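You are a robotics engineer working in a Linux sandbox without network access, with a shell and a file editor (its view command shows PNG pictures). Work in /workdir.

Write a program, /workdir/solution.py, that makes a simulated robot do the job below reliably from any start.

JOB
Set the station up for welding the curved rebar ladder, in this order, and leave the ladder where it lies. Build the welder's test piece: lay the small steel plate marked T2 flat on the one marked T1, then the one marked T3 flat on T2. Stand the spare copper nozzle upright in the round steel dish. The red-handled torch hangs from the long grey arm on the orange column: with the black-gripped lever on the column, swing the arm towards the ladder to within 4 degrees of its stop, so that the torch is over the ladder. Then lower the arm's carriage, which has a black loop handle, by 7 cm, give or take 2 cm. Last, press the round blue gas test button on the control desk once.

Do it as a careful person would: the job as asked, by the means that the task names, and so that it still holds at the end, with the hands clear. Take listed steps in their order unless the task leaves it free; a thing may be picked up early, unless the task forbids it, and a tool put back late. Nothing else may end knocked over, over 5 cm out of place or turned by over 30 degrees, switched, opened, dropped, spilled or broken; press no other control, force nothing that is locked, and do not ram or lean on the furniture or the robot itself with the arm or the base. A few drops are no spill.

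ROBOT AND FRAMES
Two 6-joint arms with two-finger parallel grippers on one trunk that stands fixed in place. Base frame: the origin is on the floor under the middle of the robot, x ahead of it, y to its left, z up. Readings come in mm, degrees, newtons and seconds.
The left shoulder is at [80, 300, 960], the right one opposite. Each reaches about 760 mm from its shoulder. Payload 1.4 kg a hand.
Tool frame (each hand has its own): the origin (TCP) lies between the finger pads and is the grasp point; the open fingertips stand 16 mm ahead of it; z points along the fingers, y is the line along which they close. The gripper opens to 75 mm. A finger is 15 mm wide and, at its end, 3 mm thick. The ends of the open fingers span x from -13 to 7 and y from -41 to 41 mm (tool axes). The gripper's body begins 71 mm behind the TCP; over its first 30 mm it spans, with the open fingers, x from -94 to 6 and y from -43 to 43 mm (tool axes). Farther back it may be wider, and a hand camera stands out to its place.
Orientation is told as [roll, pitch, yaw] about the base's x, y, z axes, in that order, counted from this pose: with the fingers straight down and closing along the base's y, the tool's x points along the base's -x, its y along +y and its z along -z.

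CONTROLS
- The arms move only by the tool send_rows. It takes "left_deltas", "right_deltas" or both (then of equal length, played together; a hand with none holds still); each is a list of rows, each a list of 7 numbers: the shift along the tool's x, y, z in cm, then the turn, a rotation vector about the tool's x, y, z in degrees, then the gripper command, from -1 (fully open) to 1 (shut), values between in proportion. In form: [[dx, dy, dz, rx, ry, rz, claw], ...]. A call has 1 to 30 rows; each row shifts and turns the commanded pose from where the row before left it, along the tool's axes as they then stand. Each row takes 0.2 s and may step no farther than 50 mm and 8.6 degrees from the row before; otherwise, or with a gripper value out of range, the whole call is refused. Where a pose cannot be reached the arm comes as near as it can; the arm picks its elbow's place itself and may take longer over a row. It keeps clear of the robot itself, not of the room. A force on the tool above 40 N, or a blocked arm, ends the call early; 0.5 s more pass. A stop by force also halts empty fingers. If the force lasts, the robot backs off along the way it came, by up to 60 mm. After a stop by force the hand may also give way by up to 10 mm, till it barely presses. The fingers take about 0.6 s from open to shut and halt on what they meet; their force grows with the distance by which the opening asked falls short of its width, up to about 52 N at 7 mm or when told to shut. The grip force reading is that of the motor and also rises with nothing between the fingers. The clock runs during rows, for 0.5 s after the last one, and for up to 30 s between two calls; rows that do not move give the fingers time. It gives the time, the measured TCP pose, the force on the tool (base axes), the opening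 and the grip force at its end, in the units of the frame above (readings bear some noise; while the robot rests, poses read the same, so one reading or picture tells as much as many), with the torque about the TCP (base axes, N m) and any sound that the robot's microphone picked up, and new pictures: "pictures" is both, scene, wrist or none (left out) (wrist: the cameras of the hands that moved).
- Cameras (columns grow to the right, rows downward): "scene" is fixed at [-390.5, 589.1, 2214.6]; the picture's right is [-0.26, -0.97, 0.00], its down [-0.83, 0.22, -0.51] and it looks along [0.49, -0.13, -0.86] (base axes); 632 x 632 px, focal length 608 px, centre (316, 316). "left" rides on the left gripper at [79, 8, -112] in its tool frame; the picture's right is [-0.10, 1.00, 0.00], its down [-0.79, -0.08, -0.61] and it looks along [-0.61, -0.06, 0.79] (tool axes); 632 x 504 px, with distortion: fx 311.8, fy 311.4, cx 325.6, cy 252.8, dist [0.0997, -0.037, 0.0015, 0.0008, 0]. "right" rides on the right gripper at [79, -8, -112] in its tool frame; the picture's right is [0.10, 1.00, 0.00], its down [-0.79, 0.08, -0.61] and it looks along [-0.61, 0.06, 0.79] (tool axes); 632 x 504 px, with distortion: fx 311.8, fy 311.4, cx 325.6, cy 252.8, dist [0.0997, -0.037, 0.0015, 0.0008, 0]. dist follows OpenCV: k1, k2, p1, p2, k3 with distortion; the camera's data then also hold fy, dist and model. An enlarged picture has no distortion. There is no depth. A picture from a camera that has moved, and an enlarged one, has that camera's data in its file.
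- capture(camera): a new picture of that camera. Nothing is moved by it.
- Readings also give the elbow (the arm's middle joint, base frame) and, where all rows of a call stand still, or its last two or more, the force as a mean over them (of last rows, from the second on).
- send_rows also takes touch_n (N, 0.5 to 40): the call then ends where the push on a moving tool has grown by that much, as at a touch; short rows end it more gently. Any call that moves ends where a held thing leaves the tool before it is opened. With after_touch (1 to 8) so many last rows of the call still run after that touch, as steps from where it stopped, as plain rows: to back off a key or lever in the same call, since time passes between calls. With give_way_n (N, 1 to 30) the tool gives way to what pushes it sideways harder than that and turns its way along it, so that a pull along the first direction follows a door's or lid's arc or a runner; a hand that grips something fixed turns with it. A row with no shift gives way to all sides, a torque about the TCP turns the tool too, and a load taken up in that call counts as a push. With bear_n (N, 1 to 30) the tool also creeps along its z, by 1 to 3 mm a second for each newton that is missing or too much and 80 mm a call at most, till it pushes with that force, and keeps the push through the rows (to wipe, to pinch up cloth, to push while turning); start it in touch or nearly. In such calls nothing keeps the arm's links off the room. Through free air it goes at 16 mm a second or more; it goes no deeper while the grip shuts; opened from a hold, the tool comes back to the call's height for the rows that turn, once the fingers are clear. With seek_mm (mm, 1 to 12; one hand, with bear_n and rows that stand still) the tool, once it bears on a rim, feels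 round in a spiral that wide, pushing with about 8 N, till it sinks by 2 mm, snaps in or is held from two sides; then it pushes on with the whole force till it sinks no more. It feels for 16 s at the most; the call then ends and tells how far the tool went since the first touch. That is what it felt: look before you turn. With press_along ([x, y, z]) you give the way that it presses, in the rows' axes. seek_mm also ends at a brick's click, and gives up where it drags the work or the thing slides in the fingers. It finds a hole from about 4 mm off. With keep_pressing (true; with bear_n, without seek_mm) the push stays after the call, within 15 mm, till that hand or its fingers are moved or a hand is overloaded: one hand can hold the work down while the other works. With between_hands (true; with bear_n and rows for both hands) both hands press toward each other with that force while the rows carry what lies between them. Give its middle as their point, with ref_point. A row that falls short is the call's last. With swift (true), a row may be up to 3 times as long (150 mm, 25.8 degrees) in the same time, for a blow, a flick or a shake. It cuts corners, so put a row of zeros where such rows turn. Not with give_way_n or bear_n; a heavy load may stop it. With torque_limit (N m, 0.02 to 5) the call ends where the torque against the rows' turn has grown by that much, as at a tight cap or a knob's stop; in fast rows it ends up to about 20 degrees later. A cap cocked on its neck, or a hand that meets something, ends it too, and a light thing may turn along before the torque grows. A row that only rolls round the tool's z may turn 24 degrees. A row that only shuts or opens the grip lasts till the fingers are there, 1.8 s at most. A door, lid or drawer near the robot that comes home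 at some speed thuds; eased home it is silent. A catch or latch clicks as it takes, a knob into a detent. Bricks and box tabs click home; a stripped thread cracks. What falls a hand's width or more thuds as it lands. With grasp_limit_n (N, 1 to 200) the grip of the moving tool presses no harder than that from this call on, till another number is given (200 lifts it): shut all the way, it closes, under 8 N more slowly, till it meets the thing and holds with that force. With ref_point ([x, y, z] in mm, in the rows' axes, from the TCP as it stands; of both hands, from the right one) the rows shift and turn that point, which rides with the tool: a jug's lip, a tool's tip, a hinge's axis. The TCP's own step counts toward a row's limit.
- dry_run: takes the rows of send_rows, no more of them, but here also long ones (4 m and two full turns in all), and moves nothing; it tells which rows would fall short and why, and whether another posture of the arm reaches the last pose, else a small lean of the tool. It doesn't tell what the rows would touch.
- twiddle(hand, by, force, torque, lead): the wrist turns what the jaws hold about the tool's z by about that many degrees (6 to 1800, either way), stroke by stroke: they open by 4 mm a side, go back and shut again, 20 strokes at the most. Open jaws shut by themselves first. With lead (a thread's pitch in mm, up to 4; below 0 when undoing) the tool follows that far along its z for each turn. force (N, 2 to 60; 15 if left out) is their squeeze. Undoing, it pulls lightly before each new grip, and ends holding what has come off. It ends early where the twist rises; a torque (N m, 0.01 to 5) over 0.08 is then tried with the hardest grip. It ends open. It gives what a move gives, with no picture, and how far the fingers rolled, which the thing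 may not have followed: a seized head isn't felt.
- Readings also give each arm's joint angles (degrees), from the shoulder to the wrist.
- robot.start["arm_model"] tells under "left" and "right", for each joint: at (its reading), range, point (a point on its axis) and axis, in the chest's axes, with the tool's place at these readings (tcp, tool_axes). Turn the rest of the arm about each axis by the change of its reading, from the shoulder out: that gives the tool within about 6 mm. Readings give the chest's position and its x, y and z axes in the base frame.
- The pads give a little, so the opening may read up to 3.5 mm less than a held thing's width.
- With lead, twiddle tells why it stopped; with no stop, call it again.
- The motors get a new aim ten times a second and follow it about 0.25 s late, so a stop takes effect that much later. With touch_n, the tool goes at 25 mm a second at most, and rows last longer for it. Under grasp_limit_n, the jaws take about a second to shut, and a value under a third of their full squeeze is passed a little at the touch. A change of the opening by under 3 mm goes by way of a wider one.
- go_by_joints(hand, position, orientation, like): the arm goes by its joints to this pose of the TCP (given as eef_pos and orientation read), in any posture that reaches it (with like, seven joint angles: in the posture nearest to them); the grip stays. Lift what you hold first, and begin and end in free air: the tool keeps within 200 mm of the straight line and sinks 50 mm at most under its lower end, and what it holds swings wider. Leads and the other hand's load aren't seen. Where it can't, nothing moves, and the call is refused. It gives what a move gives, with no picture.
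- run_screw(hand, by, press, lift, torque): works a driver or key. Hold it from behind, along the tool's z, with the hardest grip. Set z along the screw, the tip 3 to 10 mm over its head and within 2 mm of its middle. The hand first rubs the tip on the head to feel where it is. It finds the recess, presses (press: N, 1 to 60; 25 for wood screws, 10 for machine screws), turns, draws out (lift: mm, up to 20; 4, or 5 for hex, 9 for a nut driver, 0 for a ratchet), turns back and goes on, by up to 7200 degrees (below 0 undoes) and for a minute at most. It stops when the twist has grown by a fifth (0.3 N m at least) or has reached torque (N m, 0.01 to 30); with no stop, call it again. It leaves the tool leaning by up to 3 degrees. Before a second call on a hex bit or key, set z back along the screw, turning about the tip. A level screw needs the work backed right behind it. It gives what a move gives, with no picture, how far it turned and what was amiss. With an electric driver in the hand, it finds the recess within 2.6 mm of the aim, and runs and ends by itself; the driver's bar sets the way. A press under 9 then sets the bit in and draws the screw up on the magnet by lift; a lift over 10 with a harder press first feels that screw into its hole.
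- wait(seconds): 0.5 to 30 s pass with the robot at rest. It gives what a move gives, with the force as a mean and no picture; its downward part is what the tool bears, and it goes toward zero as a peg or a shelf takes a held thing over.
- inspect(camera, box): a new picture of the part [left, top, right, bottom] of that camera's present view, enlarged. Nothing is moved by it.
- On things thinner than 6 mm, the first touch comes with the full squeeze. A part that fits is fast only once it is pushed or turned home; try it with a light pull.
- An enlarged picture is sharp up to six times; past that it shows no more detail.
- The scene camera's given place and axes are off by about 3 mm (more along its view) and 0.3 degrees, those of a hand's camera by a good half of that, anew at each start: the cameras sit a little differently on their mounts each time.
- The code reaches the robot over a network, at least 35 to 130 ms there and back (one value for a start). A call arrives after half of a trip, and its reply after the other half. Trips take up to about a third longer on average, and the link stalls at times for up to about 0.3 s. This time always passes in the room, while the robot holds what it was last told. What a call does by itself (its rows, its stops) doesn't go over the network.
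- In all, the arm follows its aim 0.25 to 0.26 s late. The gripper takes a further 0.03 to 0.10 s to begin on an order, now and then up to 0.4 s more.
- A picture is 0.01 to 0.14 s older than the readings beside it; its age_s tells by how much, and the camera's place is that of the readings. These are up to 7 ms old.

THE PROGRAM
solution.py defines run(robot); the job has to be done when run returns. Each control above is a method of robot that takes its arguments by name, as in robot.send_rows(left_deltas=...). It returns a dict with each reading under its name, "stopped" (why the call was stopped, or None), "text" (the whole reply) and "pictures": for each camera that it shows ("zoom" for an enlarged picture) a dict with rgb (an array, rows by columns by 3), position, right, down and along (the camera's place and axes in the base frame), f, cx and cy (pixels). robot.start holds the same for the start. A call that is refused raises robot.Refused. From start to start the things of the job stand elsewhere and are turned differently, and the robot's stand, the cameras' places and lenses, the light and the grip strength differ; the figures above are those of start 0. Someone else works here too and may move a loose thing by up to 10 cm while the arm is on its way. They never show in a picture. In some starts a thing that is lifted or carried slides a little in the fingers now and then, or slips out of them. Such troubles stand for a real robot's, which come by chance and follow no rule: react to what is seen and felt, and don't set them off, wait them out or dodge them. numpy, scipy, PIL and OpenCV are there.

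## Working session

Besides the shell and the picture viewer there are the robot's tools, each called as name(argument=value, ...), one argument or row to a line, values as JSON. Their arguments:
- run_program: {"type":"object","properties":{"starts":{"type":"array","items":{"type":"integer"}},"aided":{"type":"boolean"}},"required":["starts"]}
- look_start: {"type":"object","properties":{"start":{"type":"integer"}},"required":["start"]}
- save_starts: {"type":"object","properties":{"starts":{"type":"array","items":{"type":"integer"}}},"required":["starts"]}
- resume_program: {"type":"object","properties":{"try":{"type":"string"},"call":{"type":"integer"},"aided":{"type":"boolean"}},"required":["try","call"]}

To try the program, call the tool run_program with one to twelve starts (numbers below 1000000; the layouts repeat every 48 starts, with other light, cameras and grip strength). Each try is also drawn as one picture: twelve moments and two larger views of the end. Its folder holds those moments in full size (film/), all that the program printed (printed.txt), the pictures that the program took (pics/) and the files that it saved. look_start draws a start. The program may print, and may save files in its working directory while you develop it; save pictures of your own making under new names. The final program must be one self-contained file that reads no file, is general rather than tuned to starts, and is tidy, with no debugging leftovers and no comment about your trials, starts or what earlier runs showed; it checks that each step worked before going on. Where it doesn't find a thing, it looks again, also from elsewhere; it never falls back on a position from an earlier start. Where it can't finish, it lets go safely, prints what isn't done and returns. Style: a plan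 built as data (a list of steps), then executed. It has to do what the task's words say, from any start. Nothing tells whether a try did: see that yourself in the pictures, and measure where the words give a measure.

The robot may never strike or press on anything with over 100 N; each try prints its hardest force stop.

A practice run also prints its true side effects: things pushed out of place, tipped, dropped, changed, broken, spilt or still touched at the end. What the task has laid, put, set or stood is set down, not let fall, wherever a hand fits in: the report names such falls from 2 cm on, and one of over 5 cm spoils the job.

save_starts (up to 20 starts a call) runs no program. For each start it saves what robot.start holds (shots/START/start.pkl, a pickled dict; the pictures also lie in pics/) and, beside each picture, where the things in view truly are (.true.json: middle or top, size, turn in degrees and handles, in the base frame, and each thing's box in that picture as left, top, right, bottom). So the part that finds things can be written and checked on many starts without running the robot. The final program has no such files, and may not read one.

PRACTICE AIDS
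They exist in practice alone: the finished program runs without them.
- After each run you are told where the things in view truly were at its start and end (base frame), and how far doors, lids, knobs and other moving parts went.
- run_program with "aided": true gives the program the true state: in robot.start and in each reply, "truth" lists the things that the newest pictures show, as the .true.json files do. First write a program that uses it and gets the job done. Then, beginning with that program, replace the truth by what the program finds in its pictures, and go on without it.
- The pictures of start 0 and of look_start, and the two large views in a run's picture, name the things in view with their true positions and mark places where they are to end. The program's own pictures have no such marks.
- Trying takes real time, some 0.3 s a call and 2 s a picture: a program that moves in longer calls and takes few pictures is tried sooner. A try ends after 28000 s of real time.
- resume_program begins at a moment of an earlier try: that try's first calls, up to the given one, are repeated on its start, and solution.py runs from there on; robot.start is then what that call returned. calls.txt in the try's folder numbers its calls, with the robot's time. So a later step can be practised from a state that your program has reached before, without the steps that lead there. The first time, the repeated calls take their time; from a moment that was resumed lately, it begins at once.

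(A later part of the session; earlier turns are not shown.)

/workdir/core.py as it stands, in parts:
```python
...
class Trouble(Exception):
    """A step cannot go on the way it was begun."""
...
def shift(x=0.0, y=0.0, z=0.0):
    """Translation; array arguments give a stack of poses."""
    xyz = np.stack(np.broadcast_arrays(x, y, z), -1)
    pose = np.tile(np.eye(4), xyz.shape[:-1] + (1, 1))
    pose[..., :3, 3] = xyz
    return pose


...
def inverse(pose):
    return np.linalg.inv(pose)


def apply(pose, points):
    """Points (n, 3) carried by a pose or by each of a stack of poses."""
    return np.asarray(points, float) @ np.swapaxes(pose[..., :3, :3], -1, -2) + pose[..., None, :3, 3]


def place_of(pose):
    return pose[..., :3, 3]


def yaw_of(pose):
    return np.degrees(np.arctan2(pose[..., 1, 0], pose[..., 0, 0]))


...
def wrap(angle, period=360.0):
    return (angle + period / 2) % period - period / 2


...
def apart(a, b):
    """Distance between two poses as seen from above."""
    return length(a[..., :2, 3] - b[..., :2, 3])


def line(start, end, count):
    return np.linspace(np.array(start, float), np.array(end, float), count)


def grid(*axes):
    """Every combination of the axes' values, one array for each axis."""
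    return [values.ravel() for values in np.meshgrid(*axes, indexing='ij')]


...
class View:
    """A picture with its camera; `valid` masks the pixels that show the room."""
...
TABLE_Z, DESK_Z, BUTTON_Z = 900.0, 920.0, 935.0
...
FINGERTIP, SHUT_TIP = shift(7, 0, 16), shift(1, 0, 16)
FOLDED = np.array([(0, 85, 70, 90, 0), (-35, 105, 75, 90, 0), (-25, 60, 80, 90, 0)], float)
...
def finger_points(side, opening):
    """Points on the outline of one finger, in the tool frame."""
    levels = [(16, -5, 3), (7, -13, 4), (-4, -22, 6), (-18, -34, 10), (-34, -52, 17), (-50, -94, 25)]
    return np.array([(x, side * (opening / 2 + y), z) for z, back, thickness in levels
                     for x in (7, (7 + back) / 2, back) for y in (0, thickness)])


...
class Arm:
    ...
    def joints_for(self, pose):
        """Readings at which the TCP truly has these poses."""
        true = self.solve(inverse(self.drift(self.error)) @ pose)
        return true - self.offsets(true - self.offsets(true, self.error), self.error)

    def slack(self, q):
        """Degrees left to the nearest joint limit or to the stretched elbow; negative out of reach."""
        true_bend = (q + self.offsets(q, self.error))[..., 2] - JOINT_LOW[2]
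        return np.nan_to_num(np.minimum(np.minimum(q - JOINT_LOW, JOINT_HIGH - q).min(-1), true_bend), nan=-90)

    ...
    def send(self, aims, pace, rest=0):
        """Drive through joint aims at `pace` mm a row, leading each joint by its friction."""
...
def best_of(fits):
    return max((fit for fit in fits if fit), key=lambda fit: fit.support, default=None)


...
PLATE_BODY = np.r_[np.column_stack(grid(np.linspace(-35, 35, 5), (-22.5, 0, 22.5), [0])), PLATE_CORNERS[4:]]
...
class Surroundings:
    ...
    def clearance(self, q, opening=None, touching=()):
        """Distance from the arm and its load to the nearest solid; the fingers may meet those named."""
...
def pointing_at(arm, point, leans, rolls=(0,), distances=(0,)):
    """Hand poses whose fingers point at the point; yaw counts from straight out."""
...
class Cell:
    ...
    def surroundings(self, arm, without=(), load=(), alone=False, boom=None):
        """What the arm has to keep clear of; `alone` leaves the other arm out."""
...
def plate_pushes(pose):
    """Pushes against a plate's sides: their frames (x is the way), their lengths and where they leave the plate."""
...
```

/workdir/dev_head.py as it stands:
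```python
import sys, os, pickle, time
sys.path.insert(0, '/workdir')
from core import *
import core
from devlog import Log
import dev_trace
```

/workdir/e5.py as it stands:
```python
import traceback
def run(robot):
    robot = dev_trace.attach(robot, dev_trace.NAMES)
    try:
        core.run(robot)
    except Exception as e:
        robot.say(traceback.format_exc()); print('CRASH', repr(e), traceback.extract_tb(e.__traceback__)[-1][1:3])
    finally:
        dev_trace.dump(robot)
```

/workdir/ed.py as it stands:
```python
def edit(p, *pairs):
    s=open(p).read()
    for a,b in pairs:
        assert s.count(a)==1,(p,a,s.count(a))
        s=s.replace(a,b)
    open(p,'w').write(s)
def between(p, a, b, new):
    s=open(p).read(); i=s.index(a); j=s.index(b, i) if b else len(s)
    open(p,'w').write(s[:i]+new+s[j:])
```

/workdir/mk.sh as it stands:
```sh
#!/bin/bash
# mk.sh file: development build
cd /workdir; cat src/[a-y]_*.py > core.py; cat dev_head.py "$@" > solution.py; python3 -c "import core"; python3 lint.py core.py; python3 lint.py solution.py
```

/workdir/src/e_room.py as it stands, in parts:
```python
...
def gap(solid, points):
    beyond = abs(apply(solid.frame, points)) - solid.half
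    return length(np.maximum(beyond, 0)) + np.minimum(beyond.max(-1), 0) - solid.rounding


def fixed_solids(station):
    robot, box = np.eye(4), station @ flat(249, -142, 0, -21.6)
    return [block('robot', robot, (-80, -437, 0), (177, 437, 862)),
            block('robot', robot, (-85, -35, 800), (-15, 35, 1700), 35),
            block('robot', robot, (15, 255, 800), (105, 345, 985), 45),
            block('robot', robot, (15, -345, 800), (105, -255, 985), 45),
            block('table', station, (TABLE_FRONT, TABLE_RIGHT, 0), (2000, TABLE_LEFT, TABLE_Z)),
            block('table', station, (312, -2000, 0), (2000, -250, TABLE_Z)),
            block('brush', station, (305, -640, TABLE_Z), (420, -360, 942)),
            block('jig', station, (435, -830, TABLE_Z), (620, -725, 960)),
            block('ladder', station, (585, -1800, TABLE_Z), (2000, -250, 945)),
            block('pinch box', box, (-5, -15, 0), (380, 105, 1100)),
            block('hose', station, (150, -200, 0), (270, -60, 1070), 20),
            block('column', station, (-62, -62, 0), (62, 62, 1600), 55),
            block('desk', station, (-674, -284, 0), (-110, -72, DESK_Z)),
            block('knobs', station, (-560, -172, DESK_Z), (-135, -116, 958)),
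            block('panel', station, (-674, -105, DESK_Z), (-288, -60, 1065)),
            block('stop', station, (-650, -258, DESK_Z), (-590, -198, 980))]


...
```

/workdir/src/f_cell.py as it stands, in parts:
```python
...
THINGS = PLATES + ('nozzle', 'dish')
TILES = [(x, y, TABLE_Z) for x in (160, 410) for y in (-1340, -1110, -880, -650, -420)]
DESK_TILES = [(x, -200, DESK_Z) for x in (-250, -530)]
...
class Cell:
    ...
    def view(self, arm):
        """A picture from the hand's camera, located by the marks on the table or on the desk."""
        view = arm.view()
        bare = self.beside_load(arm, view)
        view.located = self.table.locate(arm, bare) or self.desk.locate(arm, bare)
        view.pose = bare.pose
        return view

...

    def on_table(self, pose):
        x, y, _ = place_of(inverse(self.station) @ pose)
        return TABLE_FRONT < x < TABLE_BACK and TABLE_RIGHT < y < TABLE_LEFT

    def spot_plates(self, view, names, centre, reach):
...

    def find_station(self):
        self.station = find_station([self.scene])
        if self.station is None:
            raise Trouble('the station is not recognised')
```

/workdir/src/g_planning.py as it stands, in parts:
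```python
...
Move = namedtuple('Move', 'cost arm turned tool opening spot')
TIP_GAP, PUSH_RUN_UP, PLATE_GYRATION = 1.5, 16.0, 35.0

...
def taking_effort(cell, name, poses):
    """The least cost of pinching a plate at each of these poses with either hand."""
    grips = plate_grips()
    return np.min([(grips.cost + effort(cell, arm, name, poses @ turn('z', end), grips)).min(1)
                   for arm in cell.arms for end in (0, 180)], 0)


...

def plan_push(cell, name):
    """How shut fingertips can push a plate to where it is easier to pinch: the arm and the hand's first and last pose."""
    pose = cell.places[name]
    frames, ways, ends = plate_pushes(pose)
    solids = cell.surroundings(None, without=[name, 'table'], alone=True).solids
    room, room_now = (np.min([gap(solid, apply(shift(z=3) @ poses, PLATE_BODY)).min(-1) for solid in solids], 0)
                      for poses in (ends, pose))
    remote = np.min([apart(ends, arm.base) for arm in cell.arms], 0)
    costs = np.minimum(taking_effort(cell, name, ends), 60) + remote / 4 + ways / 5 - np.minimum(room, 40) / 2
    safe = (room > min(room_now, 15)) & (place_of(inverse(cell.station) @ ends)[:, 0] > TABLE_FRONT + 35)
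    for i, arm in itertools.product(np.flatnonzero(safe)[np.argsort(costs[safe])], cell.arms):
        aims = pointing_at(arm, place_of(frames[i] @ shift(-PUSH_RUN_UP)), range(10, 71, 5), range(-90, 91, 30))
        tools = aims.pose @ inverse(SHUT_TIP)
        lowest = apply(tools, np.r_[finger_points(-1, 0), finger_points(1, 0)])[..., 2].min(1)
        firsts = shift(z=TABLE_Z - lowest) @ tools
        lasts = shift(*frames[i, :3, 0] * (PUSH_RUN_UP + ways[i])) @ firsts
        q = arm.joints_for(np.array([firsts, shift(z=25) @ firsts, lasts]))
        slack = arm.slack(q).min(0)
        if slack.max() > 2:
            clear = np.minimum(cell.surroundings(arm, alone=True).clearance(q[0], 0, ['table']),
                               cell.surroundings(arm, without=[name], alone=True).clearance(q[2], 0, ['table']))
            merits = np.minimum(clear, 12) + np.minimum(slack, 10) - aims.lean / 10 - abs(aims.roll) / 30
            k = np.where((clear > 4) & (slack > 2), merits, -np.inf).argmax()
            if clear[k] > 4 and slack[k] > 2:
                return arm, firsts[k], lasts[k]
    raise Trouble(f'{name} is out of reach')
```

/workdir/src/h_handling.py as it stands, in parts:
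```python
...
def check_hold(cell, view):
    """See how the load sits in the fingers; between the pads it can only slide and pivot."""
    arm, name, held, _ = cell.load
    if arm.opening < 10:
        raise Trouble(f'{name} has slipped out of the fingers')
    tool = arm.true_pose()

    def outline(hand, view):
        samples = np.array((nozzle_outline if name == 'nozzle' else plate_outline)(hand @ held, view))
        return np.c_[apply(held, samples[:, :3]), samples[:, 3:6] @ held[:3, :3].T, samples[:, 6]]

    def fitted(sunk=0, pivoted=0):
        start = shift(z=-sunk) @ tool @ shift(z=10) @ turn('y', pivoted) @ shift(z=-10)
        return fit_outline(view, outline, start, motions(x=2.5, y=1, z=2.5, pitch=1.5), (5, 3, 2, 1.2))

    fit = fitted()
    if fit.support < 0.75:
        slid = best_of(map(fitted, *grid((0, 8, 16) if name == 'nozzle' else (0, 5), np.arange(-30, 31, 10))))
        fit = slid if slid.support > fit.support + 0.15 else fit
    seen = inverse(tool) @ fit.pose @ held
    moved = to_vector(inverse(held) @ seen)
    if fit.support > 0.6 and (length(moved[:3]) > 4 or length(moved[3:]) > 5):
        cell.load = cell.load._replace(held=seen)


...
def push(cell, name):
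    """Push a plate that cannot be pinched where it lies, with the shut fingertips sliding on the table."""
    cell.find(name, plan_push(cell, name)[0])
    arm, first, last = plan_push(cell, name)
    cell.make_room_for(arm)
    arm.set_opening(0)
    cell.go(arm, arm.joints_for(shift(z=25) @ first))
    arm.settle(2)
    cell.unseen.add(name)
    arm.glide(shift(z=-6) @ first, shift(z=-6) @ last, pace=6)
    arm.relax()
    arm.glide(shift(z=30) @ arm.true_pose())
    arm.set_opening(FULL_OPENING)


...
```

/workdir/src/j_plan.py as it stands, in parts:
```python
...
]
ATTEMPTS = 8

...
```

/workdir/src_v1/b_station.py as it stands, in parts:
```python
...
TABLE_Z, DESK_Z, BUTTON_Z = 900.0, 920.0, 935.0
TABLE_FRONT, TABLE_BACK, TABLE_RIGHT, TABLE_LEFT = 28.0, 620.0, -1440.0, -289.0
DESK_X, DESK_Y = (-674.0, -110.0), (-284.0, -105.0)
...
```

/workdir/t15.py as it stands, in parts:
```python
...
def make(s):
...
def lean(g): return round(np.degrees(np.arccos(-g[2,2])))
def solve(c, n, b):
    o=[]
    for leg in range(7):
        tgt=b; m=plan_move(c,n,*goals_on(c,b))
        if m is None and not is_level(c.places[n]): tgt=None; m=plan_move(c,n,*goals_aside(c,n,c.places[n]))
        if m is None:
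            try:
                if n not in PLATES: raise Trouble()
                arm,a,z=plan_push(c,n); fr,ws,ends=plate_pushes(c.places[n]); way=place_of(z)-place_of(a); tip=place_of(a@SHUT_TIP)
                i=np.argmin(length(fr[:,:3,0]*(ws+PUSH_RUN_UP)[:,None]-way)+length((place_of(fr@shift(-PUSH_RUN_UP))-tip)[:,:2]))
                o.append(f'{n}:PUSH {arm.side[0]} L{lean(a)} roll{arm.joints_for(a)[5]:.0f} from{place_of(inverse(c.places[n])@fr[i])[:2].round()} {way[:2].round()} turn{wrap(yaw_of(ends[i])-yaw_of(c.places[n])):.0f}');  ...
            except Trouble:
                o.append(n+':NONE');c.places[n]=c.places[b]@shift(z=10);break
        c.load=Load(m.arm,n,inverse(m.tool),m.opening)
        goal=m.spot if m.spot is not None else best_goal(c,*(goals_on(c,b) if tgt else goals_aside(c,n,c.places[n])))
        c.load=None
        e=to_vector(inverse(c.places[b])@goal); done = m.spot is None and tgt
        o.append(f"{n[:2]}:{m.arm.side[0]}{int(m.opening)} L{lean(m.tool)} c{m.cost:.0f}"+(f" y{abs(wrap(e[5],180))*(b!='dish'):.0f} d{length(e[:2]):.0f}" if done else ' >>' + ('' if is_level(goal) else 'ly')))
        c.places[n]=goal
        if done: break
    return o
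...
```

```bash
cd /workdir; cat > t29.py <<'E'
from t15 import *
np.set_printoptions(linewidth=200,suppress=True,precision=1)
c=make(27); solve(c,'T2','T1'); pose=c.places['T3']; print(place_of(pose),yaw_of(pose),[apart(pose,a.base) for a in c.arms],[wrap(yaw_of(pose)-np.degrees(np.arctan2(*(place_of(pose)-place_of(a.base))[1::-1])),180) for a in c.arms], place_of(c.places['T1']))
frames,ways,ends=plate_pushes(pose)
remote = np.min([apart(ends, arm.base) for arm in c.arms], 0)
for i in np.argsort(remote)[:50]:
  row=[]
  for arm in c.arms:
    aims = pointing_at(arm, place_of(frames[i] @ shift(-12)), range(40, 86, 3), range(-105, 106, 15))
    tools = aims.pose @ inverse(SHUT_TIP)
    lowest = apply(tools, np.r_[finger_points(-1, 0), finger_points(1, 0)])[..., 2].min(1)
    firsts = shift(z=TABLE_Z - lowest) @ tools
    q=arm.joints_for(firsts); s=arm.slack(q); ok=s>0
    if not ok.any(): row.append('   -'); continue
    ct=c.surroundings(arm,without=['T3'],alone=True).clearance(q[ok],0,['table']); cp=c.surroundings(arm,alone=True).clearance(q[ok],0,['table'])
    k=np.argmax(np.minimum(ct,cp+3)); row.append(f'table {ct.max():.0f} both {ct[k]:.0f}/{cp[k]:.0f} L{aims.lean[ok][k]} R{aims.roll[ok][k]} s{s[ok][k]:.0f}')
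  print(f'{remote[i]:.0f}',place_of(inverse(pose)@frames[i])[:2],frames[i,:2,0]*ways[i],'r',[round(apart(frames[i]@shift(-12),a.base)) for a in c.arms],row)
E
python3 t29.py
```

```text
[731. -37. 900.] 69.0 [np.float64(751.006691048755), np.float64(720.9237477015166)] [np.float64(-84.3462398919973), np.float64(47.595590102387405)] [674.  76. 900.]
668 [ 12.2 -22.4] [-54.9  -3.8] r [783, 757] ['table -14 both -14/-14 L73 R105 s6', 'table -0 both -0/-3 L61 R90 s9']
671 [ 34.9 -15.7] [-39.6 -38.2] r [769, 767] ['table -10 both -10/-10 L67 R90 s14', 'table -5 both -5/-5 L64 R90 s2']
673 [ 24.4 -22.4] [-54.9  -3.8] r [782, 765] ['table -13 both -13/-13 L70 R105 s3', 'table -5 both -5/-5 L64 R90 s8']
676 [  0.  -22.4] [-54.9  -3.8] r [784, 749] ['table -14 both -14/-14 L73 R105 s6', 'table 4 both 4/-2 L58 R90 s8']
677 [34.9 -7.8] [-39.6 -38.2] r [761, 762] ['table -5 both -5/-5 L64 R90 s4', 'table -5 both -5/-5 L64 R90 s14']
680 [34.9 -7.8] [-19.7 -51.3] r [756, 759] ['table -5 both -5/-5 L64 R90 s14', 'table -0 both -0/-3 L61 R-90 s5']
681 [ 12.2 -22.4] [-51.3  19.7] r [784, 755] ['table -14 both -14/-14 L73 R105 s6', 'table -0 both -0/-3 L61 R90 s13']
681 [ 34.9 -15.7] [-19.7 -51.3] r [764, 765] ['table -6 both -6/-6 L67 R75 s12', 'table -5 both -5/-7 L64 R-90 s9']
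681 [  0.  -22.4] [-51.3  19.7] r [785, 747] ['table -14 both -14/-14 L73 R-105 s6', 'table 4 both 4/-2 L58 R90 s13']
685 [34.9  0. ] [-39.6 -38.2] r [753, 756] ['table -1 both -1/-2 L64 R75 s8', 'table -0 both -0/-3 L61 R-90 s11']
685 [34.9  0. ] [-19.7 -51.3] r [748, 753] ['table -3 both -3/-3 L64 R60 s6', 'table -0 both -0/-3 L61 R-90 s15']
686 [-12.2 -22.4] [-54.9  -3.8] r [785, 741] ['table -14 both -14/-14 L73 R-105 s6', 'table 9 both 9/-1 L55 R90 s6']
690 [ 24.4 -22.4] [-51.3  19.7] r [783, 763] ['table -14 both -14/-14 L73 R105 s6', 'table -5 both -5/-5 L64 R90 s12']
691 [-24.4 -22.4] [-54.9  -3.8] r [786, 733] ['table -14 both -14/-14 L73 R105 s3', 'table 11 both 11/-1 L55 R75 s3']
692 [ 12.2 -22.4] [-29.9  -2.1] r [783, 757] ['table -14 both -14/-14 L73 R105 s6', 'table -0 both -0/-3 L61 R90 s9']
692 [34.9  7.8] [-39.6 -38.2] r [745, 751] ['table -3 both -3/-3 L64 R75 s19', 'table 4 both 4/-2 L58 R-90 s5']
693 [ 34.9 -15.7] [-21.6 -20.8] r [769, 767] ['table -10 both -10/-10 L67 R90 s14', 'table -5 both -5/-5 L64 R90 s2']
694 [ 24.4 -22.4] [-29.9  -2.1] r [782, 765] ['table -13 both -13/-13 L70 R105 s3', 'table -5 both -5/-5 L64 R90 s8']
694 [-12.2 -22.4] [-51.3  19.7] r [786, 739] ['table -14 both -14/-14 L73 R105 s2', 'table 9 both 9/-1 L55 R90 s11']
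694 [34.9  7.8] [-19.7 -51.3] r [740, 748] ['table 4 both 4/2 L61 R60 s2', 'table 4 both 4/-2 L58 R-90 s11']
696 [  0.  -22.4] [-29.9  -2.1] r [784, 749] ['table -14 both -14/-14 L73 R105 s6', 'table 4 both 4/-2 L58 R90 s8']
696 [34.9 -7.8] [-21.6 -20.8] r [761, 762] ['table -5 both -5/-5 L64 R90 s4', 'table -5 both -5/-5 L64 R90 s14']
696 [  0.  -22.4] [-38.2  39.6] r [785, 743] ['table -14 both -14/-14 L73 R105 s6', 'table 9 both 9/-1 L55 R90 s1']
696 [34.9  0. ] [  3.8 -54.9] r [743, 749] ['table -2 both -2/-2 L64 R75 s22', 'table 4 both 4/-2 L58 R-90 s9']
697 [34.9 15.7] [-39.6 -38.2] r [737, 745] ['table 4 both 4/2 L61 R60 s9', 'table 4 both 3/-0 L61 R-75 s7']
698 [ 12.2 -22.4] [-28.   10.8] r [784, 755] ['table -14 both -14/-14 L73 R105 s6', 'table -0 both -0/-3 L61 R90 s13']
698 [ 34.9 -15.7] [-10.8 -28. ] r [764, 765] ['table -6 both -6/-6 L67 R75 s12', 'table -5 both -5/-7 L64 R-90 s9']
699 [34.9 -7.8] [  3.8 -54.9] r [751, 755] ['table -1 both -1/-2 L64 R75 s12', 'table -0 both -0/-3 L61 R-90 s13']
699 [34.9 -7.8] [-10.8 -28. ] r [756, 759] ['table -5 both -5/-5 L64 R90 s14', 'table -0 both -0/-3 L61 R-90 s5']
699 [34.9  7.8] [  3.8 -54.9] r [735, 743] ['table 4 both 4/2 L61 R60 s13', 'table 7 both 4/2 L61 R60 s4']
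699 [  0.  -22.4] [-28.   10.8] r [785, 747] ['table -14 both -14/-14 L73 R-105 s6', 'table 4 both 4/-2 L58 R90 s13']
700 [34.9  0. ] [-21.6 -20.8] r [753, 756] ['table -1 both -1/-2 L64 R75 s8', 'table -0 both -0/-3 L61 R-90 s11']
700 [-12.2 -22.4] [-38.2  39.6] r [786, 735] ['table -14 both -14/-14 L73 R105 s4', 'table 11 both 9/-1 L55 R90 s16']
701 [34.9  0. ] [-10.8 -28. ] r [748, 753] ['table -3 both -3/-3 L64 R60 s6', 'table -0 both -0/-3 L61 R-90 s15']
702 [-12.2 -22.4] [-29.9  -2.1] r [785, 741] ['table -14 both -14/-14 L73 R-105 s6', 'table 9 both 9/-1 L55 R90 s6']
702 [ 24.4 -22.4] [-28.   10.8] r [783, 763] ['table -14 both -14/-14 L73 R105 s6', 'table -5 both -5/-5 L64 R90 s12']
702 [34.9 15.7] [-19.7 -51.3] r [732, 742] ['table 4 both 4/2 L61 R60 s17', 'table 9 both 4/2 L61 R60 s7']
702 [-24.4 -22.4] [-51.3  19.7] r [788, 731] ['table -17 both -17/-17 L76 R105 s7', 'table 13 both 6/-0 L52 R90 s7']
702 [ 12.2 -22.4] [-38.2  39.6] r [783, 751] ['table -14 both -14/-14 L73 R105 s6', 'table 4 both 4/-2 L58 R90 s5']
704 [ 34.9 -15.7] [  3.8 -54.9] r [758, 760] ['table -5 both -5/-5 L64 R90 s9', 'table -0 both -0/-3 L61 R-90 s0']
704 [34.9  7.8] [-21.6 -20.8] r [745, 751] ['table -3 both -3/-3 L64 R75 s19', 'table 4 both 4/-2 L58 R-90 s5']
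705 [34.9  7.8] [-10.8 -28. ] r [740, 748] ['table 4 both 4/2 L61 R60 s2', 'table 4 both 4/-2 L58 R-90 s11']
705 [-12.2 -22.4] [-28.   10.8] r [786, 739] ['table -14 both -14/-14 L73 R105 s2', 'table 9 both 9/-1 L55 R90 s11']
706 [34.9 15.7] [  3.8 -54.9] r [727, 738] ['table 3 both 3/1 L61 R-75 s4', 'table 9 both 4/2 L61 R60 s14']
706 [-24.4 -22.4] [-29.9  -2.1] r [786, 733] ['table -14 both -14/-14 L73 R105 s3', 'table 11 both 11/-1 L55 R75 s3']
707 [34.9 15.7] [-21.6 -20.8] r [737, 745] ['table 4 both 4/2 L61 R60 s9', 'table 4 both 3/-0 L61 R-75 s7']
707 [  0.  -22.4] [-20.8  21.6] r [785, 743] ['table -14 both -14/-14 L73 R105 s6', 'table 9 both 9/-1 L55 R90 s1']
707 [34.9  0. ] [  2.1 -29.9] r [743, 749] ['table -2 both -2/-2 L64 R75 s22', 'table 4 both 4/-2 L58 R-90 s9']
707 [34.9 -7.8] [  2.1 -29.9] r [751, 755] ['table -1 both -1/-2 L64 R75 s12', 'table -0 both -0/-3 L61 R-90 s13']
709 [ 34.9 -15.7] [  2.1 -29.9] r [758, 760] ['table -5 both -5/-5 L64 R90 s9', 'table -0 both -0/-3 L61 R-90 s0']
```

```bash
cd /workdir; python3 - <<'E'
from ed import *
between('src/g_planning.py',"def plan_push(cell, name):",None,'''def plan_push(cell, name):
    """How shut fingertips can push a plate to where it is easier to pinch: the arm and the hand's first and last pose."""
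    pose = cell.places[name]
    frames, ways, ends = plate_pushes(pose)
    poses, solids = np.r_[ends, [pose]], cell.surroundings(None, without=[name, 'table'], alone=True).solids
    room = np.min([gap(solid, apply(shift(z=3) @ poses, PLATE_BODY)).min(-1) for solid in solids], 0)
    remote = np.min([apart(poses, arm.base) for arm in cell.arms], 0)
    costs = np.minimum(taking_effort(cell, name, poses), 60) + remote / 3 - np.minimum(room, 40) / 2
    useful = (costs < costs[-1] - 3) & (room > min(room[-1], 15)) & [cell.on_table(end, 35) for end in poses]
    for i, arm in itertools.product(sorted(np.flatnonzero(useful), key=lambda i: costs[i] + ways[i] / 5), cell.arms):
        aims = pointing_at(arm, place_of(frames[i] @ shift(-PUSH_RUN_UP)), (10, 25, 35, *range(43, 66, 3)), range(-90, 91, 30))
        tools = aims.pose @ inverse(SHUT_TIP)
        lowest = apply(tools, np.r_[finger_points(-1, 0), finger_points(1, 0)])[..., 2].min(1)
        firsts = shift(z=TABLE_Z + 3 - lowest) @ tools
        lasts = shift(*frames[i, :3, 0] * (PUSH_RUN_UP + ways[i])) @ firsts
        q = arm.joints_for(np.array([firsts, lasts, shift(z=22) @ firsts]))
        slack = arm.slack(q).min(0)
        clear = np.minimum(*(cell.surroundings(arm, without, alone=True).clearance(some, 0, ['table'])
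                             for without, some in zip(([], [name]), q)))
        merits = np.minimum(clear, 10) + np.minimum(slack, 10) / 2 - aims.lean / 10 - abs(aims.roll) / 30
        usable = np.flatnonzero((clear > 4) & (slack > 1))
        if len(usable):
            k = usable[merits[usable].argmax()]
            return arm, firsts[k], lasts[k]
    raise Trouble(f'{name} is out of reach')
''')
edit('src/f_cell.py',('''    def on_table(self, pose):
        x, y, _ = place_of(inverse(self.station) @ pose)
        return TABLE_FRONT < x < TABLE_BACK and TABLE_RIGHT < y < TABLE_LEFT
''','''    def on_table(self, pose, margin=0):
        x, y, _ = place_of(inverse(self.station) @ pose)
        right = TABLE_RIGHT + margin if x < TABLE_CORNER + margin else -np.inf
        return TABLE_FRONT + margin < x < TABLE_BACK and right < y < TABLE_LEFT - margin
'''))
edit('src/b_station.py',("TABLE_FRONT, TABLE_BACK, TABLE_RIGHT, TABLE_LEFT = 28.0, 620.0, -1440.0, -289.0","TABLE_FRONT, TABLE_CORNER, TABLE_BACK, TABLE_RIGHT, TABLE_LEFT = 28.0, 312.0, 620.0, -1440.0, -289.0"))
edit('src/e_room.py',("(312, -2000, 0)","(TABLE_CORNER, -2000, 0)"))
edit('src/h_handling.py',("arm.joints_for(shift(z=25) @ first)","arm.joints_for(shift(z=22) @ first)"))
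E
./build.sh; python3 t15.py 18 27 28
```

```text
18 T2:PUSH l L58 roll72 from[-35. -16.] [-63.  32.] turn-1 | T2:l66 L51 c11 y20 d0 | T3:r75 L35 c11 y0 d0 | no:r60 L55 c6 y0 d0 13s
27 T2:l75 L54 c20 y10 d0 | T3:NONE | no:r60 L48 c2 y0 d0 27s
28 T2:r75 L51 c12 y0 d0 | T3:PUSH r L46 roll65 from[  0. -22.] [-69. -18.] turn24 | T3:r66 L48 c12 y60 d0 | no:r60 L60 c3 y0 d0 12s
```

```bash
cd /workdir; cat > t29.py <<'E'
from t15 import *
np.set_printoptions(linewidth=200,suppress=True,precision=1)
cell=c=make(27); solve(c,'T2','T1'); name='T3'; pose=c.places['T3']
frames, ways, ends = plate_pushes(pose)
poses, solids = np.r_[ends, [pose]], cell.surroundings(None, without=[name, 'table'], alone=True).solids
room = np.min([gap(solid, apply(shift(z=3) @ poses, PLATE_BODY)).min(-1) for solid in solids], 0)
remote = np.min([apart(poses, arm.base) for arm in cell.arms], 0)
costs = np.minimum(taking_effort(cell, name, poses), 60) + remote / 3 - np.minimum(room, 40) / 2
useful = (costs < costs[-1] - 3) & (room > min(room[-1], 15)) & [cell.on_table(end, 35) for end in poses]
print(useful.sum())
for i in np.flatnonzero(useful):
  row=[]
  for arm in c.arms:
        aims = pointing_at(arm, place_of(frames[i] @ shift(-PUSH_RUN_UP)), (10, 25, 35, *range(43, 66, 3)), range(-90, 91, 30))
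        tools = aims.pose @ inverse(SHUT_TIP)
        lowest = apply(tools, np.r_[finger_points(-1, 0), finger_points(1, 0)])[..., 2].min(1)
        firsts = shift(z=TABLE_Z + 3 - lowest) @ tools
        lasts = shift(*frames[i, :3, 0] * (PUSH_RUN_UP + ways[i])) @ firsts
        q = arm.joints_for(np.array([firsts, lasts, shift(z=22) @ firsts]))
        slack = arm.slack(q)
        clear = np.array([cell.surroundings(arm, without, alone=True).clearance(some, 0, ['table']) for without, some in zip(([], [name]), q)])
        k=np.argmax(np.minimum(clear[0],slack[0]+3)); row.append(f'{clear[:,k]} {slack[:,k]} L{aims.lean[k]} R{aims.roll[k]}')
  if '[-100' not in row[0][:6] or '[-100' not in row[1][:6]: print(f'{remote[i]:.0f}',place_of(inverse(pose)@frames[i])[:2],frames[i,:2,0]*ways[i],row)
E
python3 t29.py
```

```text
48
702 [ 24.4 -22.4] [-28.   10.8] ['[-100. -100.] [-90. -90. -90.] L10 R-90', '[-1.6 -1.6] [  5.7  16.7 -90. ] L64 R90']
690 [ 24.4 -22.4] [-51.3  19.7] ['[-100. -100.] [-90. -90. -90.] L10 R-90', '[-1.6 -1.6] [  5.7  15.7 -90. ] L64 R90']
698 [ 12.2 -22.4] [-28.   10.8] ['[-100. -100.] [-90. -90. -90.] L10 R-90', '[0.1 2.9] [  6.9  15.6 -90. ] L61 R90']
681 [ 12.2 -22.4] [-51.3  19.7] ['[-100. -100.] [-90. -90. -90.] L10 R-90', '[0.1 2.9] [  6.9  14.6 -90. ] L61 R90']
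692 [ 12.2 -22.4] [-29.9  -2.1] ['[-100. -100.] [-90. -90. -90.] L10 R-90', '[-1.6 -1.6] [14.3 17.5  9.4] L64 R90']
668 [ 12.2 -22.4] [-54.9  -3.8] ['[-100. -100.] [-90. -90. -90.] L10 R-90', '[-1.6 -1.6] [14.3 17.1  9.4] L64 R90']
699 [  0.  -22.4] [-28.   10.8] ['[-100. -100.] [-90. -90. -90.] L10 R-90', '[1.1 7.4] [  5.9  14.6 -90. ] L58 R90']
696 [  0.  -22.4] [-29.9  -2.1] ['[-100. -100.] [-90. -90. -90.] L10 R-90', '[0.1 2.9] [14.9 16.6  9.2] L61 R90']
676 [  0.  -22.4] [-54.9  -3.8] ['[-100. -100.] [-90. -90. -90.] L10 R-90', '[0.1 2.9] [14.9 16.1  9.2] L61 R90']
705 [-12.2 -22.4] [-28.   10.8] ['[-100. -100.] [-90. -90. -90.] L10 R-90', '[ 2.  11.9] [  1.8  13.7 -90. ] L55 R90']
694 [-12.2 -22.4] [-51.3  19.7] ['[-100. -100.] [-90. -90. -90.] L10 R-90', '[ 2.  11.9] [  1.8  12.5 -90. ] L55 R90']
702 [-12.2 -22.4] [-29.9  -2.1] ['[-100. -100.] [-90. -90. -90.] L10 R-90', '[1.1 7.4] [14.2 15.7  7.2] L58 R90']
686 [-12.2 -22.4] [-54.9  -3.8] ['[-100. -100.] [-90. -90. -90.] L10 R-90', '[1.1 6.1] [14.2 15.2  7.2] L58 R90']
711 [-24.4 -22.4] [-28.   10.8] ['[-100. -100.] [-90. -90. -90.] L10 R-90', '[ 2. 11.] [15.7 13.7  9.8] L55 R90']
702 [-24.4 -22.4] [-51.3  19.7] ['[-100. -100.] [-90. -90. -90.] L10 R-90', '[ 2.  11.9] [15.7 12.5  9.8] L55 R90']
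706 [-24.4 -22.4] [-29.9  -2.1] ['[-100. -100.] [-90. -90. -90.] L10 R-90', '[ 2.  -2.6] [12.3 14.8  1.9] L55 R90']
691 [-24.4 -22.4] [-54.9  -3.8] ['[-100. -100.] [-90. -90. -90.] L10 R-90', '[ 2.  -2.8] [12.3 14.3  1.9] L55 R90']
707 [34.9 15.7] [-21.6 -20.8] ['[2.9 7. ] [  3.9  23.2 -90. ] L61 R60', '[1.1 7.4] [  7.9  15.5 -90. ] L58 R-90']
697 [34.9 15.7] [-39.6 -38.2] ['[2.9 7. ] [  3.9  28.1 -90. ] L61 R60', '[1.1 2.2] [  7.9  14.9 -90. ] L58 R-90']
709 [34.9 15.7] [-10.8 -28. ] ['[2.7 7. ] [16.1  4.9  9.3] L61 R60', '[1.1 7.4] [14.  14.5  6.8] L58 R-90']
702 [34.9 15.7] [-19.7 -51.3] ['[   2.7 -100. ] [ 16.1 -90.    9.3] L61 R60', '[1.1 2.2] [14.  13.3  6.8] L58 R-90']
706 [34.9 15.7] [  3.8 -54.9] ['[   1.9 -100. ] [ 11.5 -90.  -90. ] L58 R60', '[5.4 7. ] [11.2 34.4 -2.2] L61 R60']
704 [34.9  7.8] [-21.6 -20.8] ['[-0.1 -0.1] [  7.4  24.5 -90. ] L64 R60', '[0.1 2.9] [13.  16.4  6.3] L61 R-90']
692 [34.9  7.8] [-39.6 -38.2] ['[-0.1 -0.1] [  7.4  29.3 -90. ] L64 R60', '[ 0.1 -4. ] [13.  15.8  6.3] L61 R-90']
705 [34.9  7.8] [-10.8 -28. ] ['[-0.1 -0.1] [17.7  8.2 12.4] L64 R60', '[1.1 7.4] [  3.   14.5 -90. ] L58 R-90']
694 [34.9  7.8] [-19.7 -51.3] ['[  -0.1 -100. ] [ 17.7 -90.   12.4] L64 R60', '[1.1 3.1] [  3.   13.3 -90. ] L58 R-90']
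709 [34.9  7.8] [  2.1 -29.9] ['[   4.3 -100. ] [ 14.6 -90.    7. ] L61 R60', '[1.1 7.4] [14.5 13.9  7.6] L58 R-90']
699 [34.9  7.8] [  3.8 -54.9] ['[   4.3 -100. ] [ 14.6 -90.    7. ] L61 R60', '[1.1 2.9] [14.5 12.4  7.6] L58 R-90']
700 [34.9  0. ] [-21.6 -20.8] ['[-4.6 -1.6] [15.1 28.1 10.6] L64 R90', '[-1.6 -1.6] [15.8 17.4 11.4] L64 R-90']
685 [34.9  0. ] [-39.6 -38.2] ['[-4.6 -1.6] [15.1 32.3 10.6] L64 R90', '[-1.6 -7.7] [15.8 16.9 11.4] L64 R-90']
701 [34.9  0. ] [-10.8 -28. ] ['[  -0.1 -100. ] [  4.8 -90.  -90. ] L64 R60', '[0.1 2.9] [10.  15.5 -0.1] L61 R-90']
685 [34.9  0. ] [-19.7 -51.3] ['[  -0.1 -100. ] [  4.8 -90.  -90. ] L64 R60', '[0.1 0.9] [10.  14.4 -0.1] L61 R-90']
707 [34.9  0. ] [  2.1 -29.9] ['[  -0.1 -100. ] [ 16.4 -90.   10.6] L64 R60', '[1.1 7.4] [  4.1  13.9 -90. ] L58 R-90']
696 [34.9  0. ] [  3.8 -54.9] ['[  -0.1 -100. ] [ 16.4 -90.   10.6] L64 R60', '[ 1.1 -0.8] [  4.1  12.4 -90. ] L58 R-90']
696 [34.9 -7.8] [-21.6 -20.8] ['[-8.3 -3.2] [12.4 20.3  6.6] L64 R90', '[-2.3 -1.6] [  6.5  19.1 -90. ] L64 R90']
677 [34.9 -7.8] [-39.6 -38.2] ['[-8.3 -1.6] [12.4 21.4  6.6] L64 R90', '[-2.3 -1.6] [  6.5  19.5 -90. ] L64 R90']
699 [34.9 -7.8] [-10.8 -28. ] ['[  -4.2 -100. ] [ 13.7 -90.    8.7] L64 R90', '[-1.6 -1.6] [13.3 16.6  8. ] L64 R-90']
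680 [34.9 -7.8] [-19.7 -51.3] ['[  -4.2 -100. ] [ 13.7 -90.    8.7] L64 R90', '[-1.6 -3.8] [13.3 15.5  8. ] L64 R-90']
707 [34.9 -7.8] [  2.1 -29.9] ['[  -0.1 -100. ] [  0.6 -90.  -90. ] L64 R60', '[0.1 2.9] [10.5 15.   1.5] L61 R-90']
699 [34.9 -7.8] [  3.8 -54.9] ['[  -0.1 -100. ] [  0.6 -90.  -90. ] L64 R60', '[  0.1 -11.5] [10.5 13.6  1.5] L61 R-90']
698 [ 34.9 -15.7] [-10.8 -28. ] ['[-8.3 -1.6] [10.7  7.5  3.8] L64 R90', '[-1.6 -1.6] [  0.3  19.9 -90. ] L64 R90']
681 [ 34.9 -15.7] [-19.7 -51.3] ['[  -8.3 -100. ] [10.7 -0.8  3.8] L64 R90', '[-1.6 -1.6] [  0.3  20.8 -90. ] L64 R90']
709 [ 34.9 -15.7] [  2.1 -29.9] ['[  -2.7 -100. ] [ 12.  -90.    6.3] L64 R90', '[-1.6 -1.6] [13.8 16.1  8.6] L64 R-90']
704 [ 34.9 -15.7] [  3.8 -54.9] ['[  -2.7 -100. ] [ 12.  -90.    6.3] L64 R90', '[ -1.6 -21.2] [13.8 14.8  8.6] L64 R-90']
```

```bash
cd /workdir; python3 - <<'E'
from ed import *
between('src/g_planning.py',"def plan_push(cell, name):",None,'''def push_by(cell, arm, name, frame, way):
    """The hand's best attitude for one push, with its cost; None if there is none."""
    aims = pointing_at(arm, place_of(frame @ shift(-PUSH_RUN_UP)), (10, 25, 35, *range(43, 66, 3)), range(-90, 91, 30))
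    tools = aims.pose @ inverse(SHUT_TIP)
    lowest = apply(tools, np.r_[finger_points(-1, 0), finger_points(1, 0)])[..., 2].min(1)
    firsts = shift(z=TABLE_Z + 3 - lowest) @ tools
    lasts = shift(*frame[:3, 0] * (PUSH_RUN_UP + way)) @ firsts
    q = arm.joints_for(np.array([firsts, lasts, shift(z=22) @ firsts]))
    slack = arm.slack(q).min(0)
    some = np.flatnonzero(slack > 1)
    if not len(some):
        return None
    clear = np.minimum(cell.surroundings(arm, alone=True).clearance(q[0, some], 0, ['table']),
                       cell.surroundings(arm, without=[name], alone=True).clearance(q[1, some], 0, ['table']))
    costs = (np.maximum(10 - slack, 0) / 2 + aims.lean / 10 + abs(aims.roll) / 30)[some] + 2 * np.maximum(8 - clear, 0)
    k = costs.argmin()
    return Push(costs[k], arm, firsts[some[k]], lasts[some[k]]) if clear[k] > 0 else None


def plan_push(cell, name):
    """The push with shut fingertips that makes a plate easiest to pinch."""
    pose = cell.places[name]
    frames, ways, ends = plate_pushes(pose)
    poses, solids = np.r_[ends, [pose]], cell.surroundings(None, without=[name, 'table'], alone=True).solids
    room = np.min([gap(solid, apply(shift(z=3) @ poses, PLATE_BODY)).min(-1) for solid in solids], 0)
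    remote = np.min([apart(poses, arm.base) for arm in cell.arms], 0)
    costs = np.minimum(taking_effort(cell, name, poses), 60) + remote / 3 - np.minimum(room, 40) / 2
    useful = (costs < costs[-1] - 3) & (room > min(room[-1], 15)) & [cell.on_table(end, 35) for end in poses]
    best = Push(np.inf, None, None, None)
    for i, arm in itertools.product(sorted(np.flatnonzero(useful), key=costs.__getitem__), cell.arms):
        push = push_by(cell, arm, name, frames[i], ways[i]) if costs[i] + 10 < best.cost else None
        if push and push.cost + costs[i] + ways[i] / 10 < best.cost:
            best = push._replace(cost=push.cost + costs[i] + ways[i] / 10)
    if best.arm is None:
        raise Trouble(f'{name} is out of reach')
    return best
''')
edit('src/g_planning.py',("TIP_GAP, PUSH","Push = namedtuple('Push', 'cost arm first last')\nTIP_GAP, PUSH"))
edit('src/h_handling.py',("plan_push(cell, name)[0])","plan_push(cell, name).arm)"),("arm, first, last = plan_push","_, arm, first, last = plan_push"))
edit('t15.py',("arm,a,z=plan_push","_,arm,a,z=plan_push"))
edit('src/h_handling.py',('''    if fit.support < 0.75:
        slid = best_of(map(fitted, *grid((0, 8, 16) if name == 'nozzle' else (0, 5), np.arange(-30, 31, 10))))
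''','''    if fit.support < 0.68 and name == 'nozzle':
        slid = best_of(map(fitted, *grid((0, 8, 16), np.arange(-30, 31, 10))))
'''))
edit('src/j_plan.py',("ATTEMPTS = 8","ATTEMPTS = 12"))
E
./build.sh; python3 t15.py 18 27 28
```

```text
18 T2:PUSH l L55 roll-72 from[-12. -22.] [-69. -16.] turn-4 | T2:l66 L51 c10 y20 d0 | T3:r75 L35 c11 y0 d0 | no:r60 L55 c6 y0 d0 13s
27 T2:l75 L54 c20 y10 d0 | T3:PUSH r L58 roll102 from[-12. -22.] [-71.  -5.] turn-40 | T3:r66 L54 c44 >> | T3:l66 L51 c11 y50 d0 | no:r60 L48 c2 y0 d0 21s
28 T2:r75 L51 c12 y0 d0 | T3:PUSH r L46 roll65 from[  0. -22.] [-69. -18.] turn24 | T3:r66 L48 c12 y60 d0 | no:r60 L60 c3 y0 d0 11s
```

```bash
cd /workdir; python3 - <<'E'
from ed import *
edit('src/f_cell.py',("TILES = [(x, y, TABLE_Z) for x in (160, 410) for y in (-1340, -1110, -880, -650, -420)]",
"TILES = [(x, right + 230 * k, TABLE_Z) for x, right in ((160, -1340), (410, -1450)) for k in range(5)]"))
between('src/f_cell.py',"    def find_station(self):",None,'''    def find_station(self):
        """Recognise the station; failing that, fold the arms out of the way and look with all cameras."""
        self.station = find_station([self.scene])
        for posture in FOLDED:
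            if self.station is None:
                for arm in self.arms:
                    arm.send(line(arm.aim, np.r_[arm.aim[0], posture], 9)[1:], 30)
                self.scene = View(self.robot.capture(camera='scene')['pictures']['scene'])
                self.station = find_station([self.scene] + [arm.view() for arm in self.arms])
        if self.station is None:
            raise Trouble('the station is not recognised')
''')
E
./mk.sh e5.py
```

```text
(no output)
```

```bash
cd /workdir && ls && ./mk.sh e5.py && python3 lint.py solution.py -u; wc -l src/*.py; cat e5.py
```

```text
__pycache__
build.sh
cal.py
cal2.py
core.py
dev.py
dev_head.py
dev_trace.py
devlog.py
e1.py
e2.py
e3.py
e4.py
e5.py
e6.py
e7.py
e8.py
ed.py
fallback_solution.py
kin.py
lg.sh
lint.py
mk.sh
mont.py
o1.txt
o2.txt
pics
reach.py
runs
sg.sh
shots
solution.py
src
src_v1
start0
sv.py
t1.py
t10.py
t11.py
t12.py
t13.py
t14.py
t15.py
t16.py
t17.py
t18.py
t19.py
t2.py
t20.py
t21.py
t22.py
t23.py
t24.py
t25.py
t26.py
t27.py
t28.py
t29.py
t3.py
t4.py
t5.py
t6.py
t7.py
t8.py
t9.py
tab.py
v
views006.pkl
unused {'NOZZLE', 'plate_outline', 'goals_on', 'DESK_Z', 'plan_push', 'find_station', 'BAR_APPROACH', 'TABLE_LEFT', 'Step', 'put_aside', 'goals_aside', 'inverse', 'dark_bar', '__name__', 'find_dish', 'between', 'recover', 'SWING_RANGE', 'DISH_RADIUS', 'finger_points', 'namedtuple', 'pointing_at', 'blur', 'lever_frame', 'PLAN', 'carry', 'dish_wall', 'PLATE_BODY', 'Fit', 'DESK_X', 'ring', 'fit_outline', 'effort', 'FRICTION', '__package__', 'DISH_FLOOR', 'nozzle_grips', 'dish_outline', 'flat', 'turn', 'TILES', 'LYING', 'HANDLE_OUT', 'Trouble', 'apply', 'best_of', 'tool_pose', 'LEVER_GRIP', 'PLATE_GYRATION', 'Rotation', 'open_steps', 'copy', '__spec__', 'HANDLE_RANGE', 'PUSH_RUN_UP', 'plan_bar_grip',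 'UPPER_ARM', 'cv2', 'TIP_GAP', 'arm_for_controls', 'BUTTON_Z', 'boom_solids', 'copper_match', 'is_on', 'HANDLE_RADIUS', 'PROPPED', 'DOUBT', 'wrap', '__loader__', 'ATTEMPTS', 'taking_effort', 'find_button', 'np', 'hand_spheres', 'to_vector', 'DIGITS', 'Grips', 'NOZZLE_MIDDLE', '__file__', 'grip_bar', 'LEVER_Z', 'boom_frame', 'block', 'swing_boom', 'hovering', 'read_handle', 'FOREARM', 'FINGERTIP', 'solid_of', 'top_outline', 'check_hold', 'Surroundings', 'Boom', 'os', 'grid', 'Pointing', 'finger_outline', 'ndimage', 'stretch', 'CRANK', 'find_nozzle', 'LEVER_RADIUS', 'TABLE_Z', 'vertex', 'motions', 'gap', 'balanced', 'contextlib', 'TABLE_BACK', 'read_mark', 'BEVEL', 'fixed_solids', 'SWING_LEEWAY', 'PLATE_CORNERS', 'is_pressed', 'time', 'NOZZLE_RADIUS', 'pickle', 'TABLE_FRONT', 'BOOM_AT_STOP', 'press_button', 'LANDMARKS', 'onward_effort', 'PLATE', 'place_of', 'find_plates', 'DESK_Y', 'read_swing', 'apart', 'put_on', 'FULL_OPENING', 'see_boom', 'JOINT_HIGH', 'lower_carriage', 'Sighting', 'handle_frame', 'yaw_of', 'Cell', '__doc__', 'WRIST', 'is_lowered', 'line', 'outline_for', 'DESK_TILES', 'Solid', 'DISH_FLOOR_RADIUS', 'SHUT_TIP', 'ramp', 'is_level', 'length', 'JOINT_LOW', '__cached__', 'shift', 'push_by', 'View', 'FOLDED', '__builtins__', 'push', 'PLAY', 'from_vector', 'PLATES', 'deliver', 'nozzle_outline', 'pick', 'set_down', 'plan_move', 'Arm', 'first_reading', 'HAND', 'Load', 'lsq_linear', 'patch_of_table', 'search_outline', 'leave_bar', 'Log', 'LETTER_T', 'draw_back', 'free_spots', 'Move', 'DISH_HEIGHT', 'home_in', 'STRAIGHT_ELBOW', 'GAS_BUTTON', 'execute', 'itertools', 'let_down', 'best_goal', 'NOZZLE_HEIGHT', 'Push', 'minimize', 'is_swung', 'TABLE_CORNER', 'Surface', 'colour_maps', 'plate_grips', 'plate_pushes', 'TABLE_RIGHT', 'peak_of', 'THINGS', 'least_squares'}
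unused methods []
  194 src/a_base.py
   68 src/b_station.py
  242 src/c_arm.py
  332 src/d_vision.py
  129 src/e_room.py
  267 src/f_cell.py
  198 src/g_planning.py
  192 src/h_handling.py
  208 src/i_controls.py
   88 src/j_plan.py
 1918 total
import traceback
def run(robot):
    robot = dev_trace.attach(robot, dev_trace.NAMES)
    try:
        core.run(robot)
    except Exception as e:
        robot.say(traceback.format_exc()); print('CRASH', repr(e), traceback.extract_tb(e.__traceback__)[-1][1:3])
    finally:
        dev_trace.dump(robot)
```

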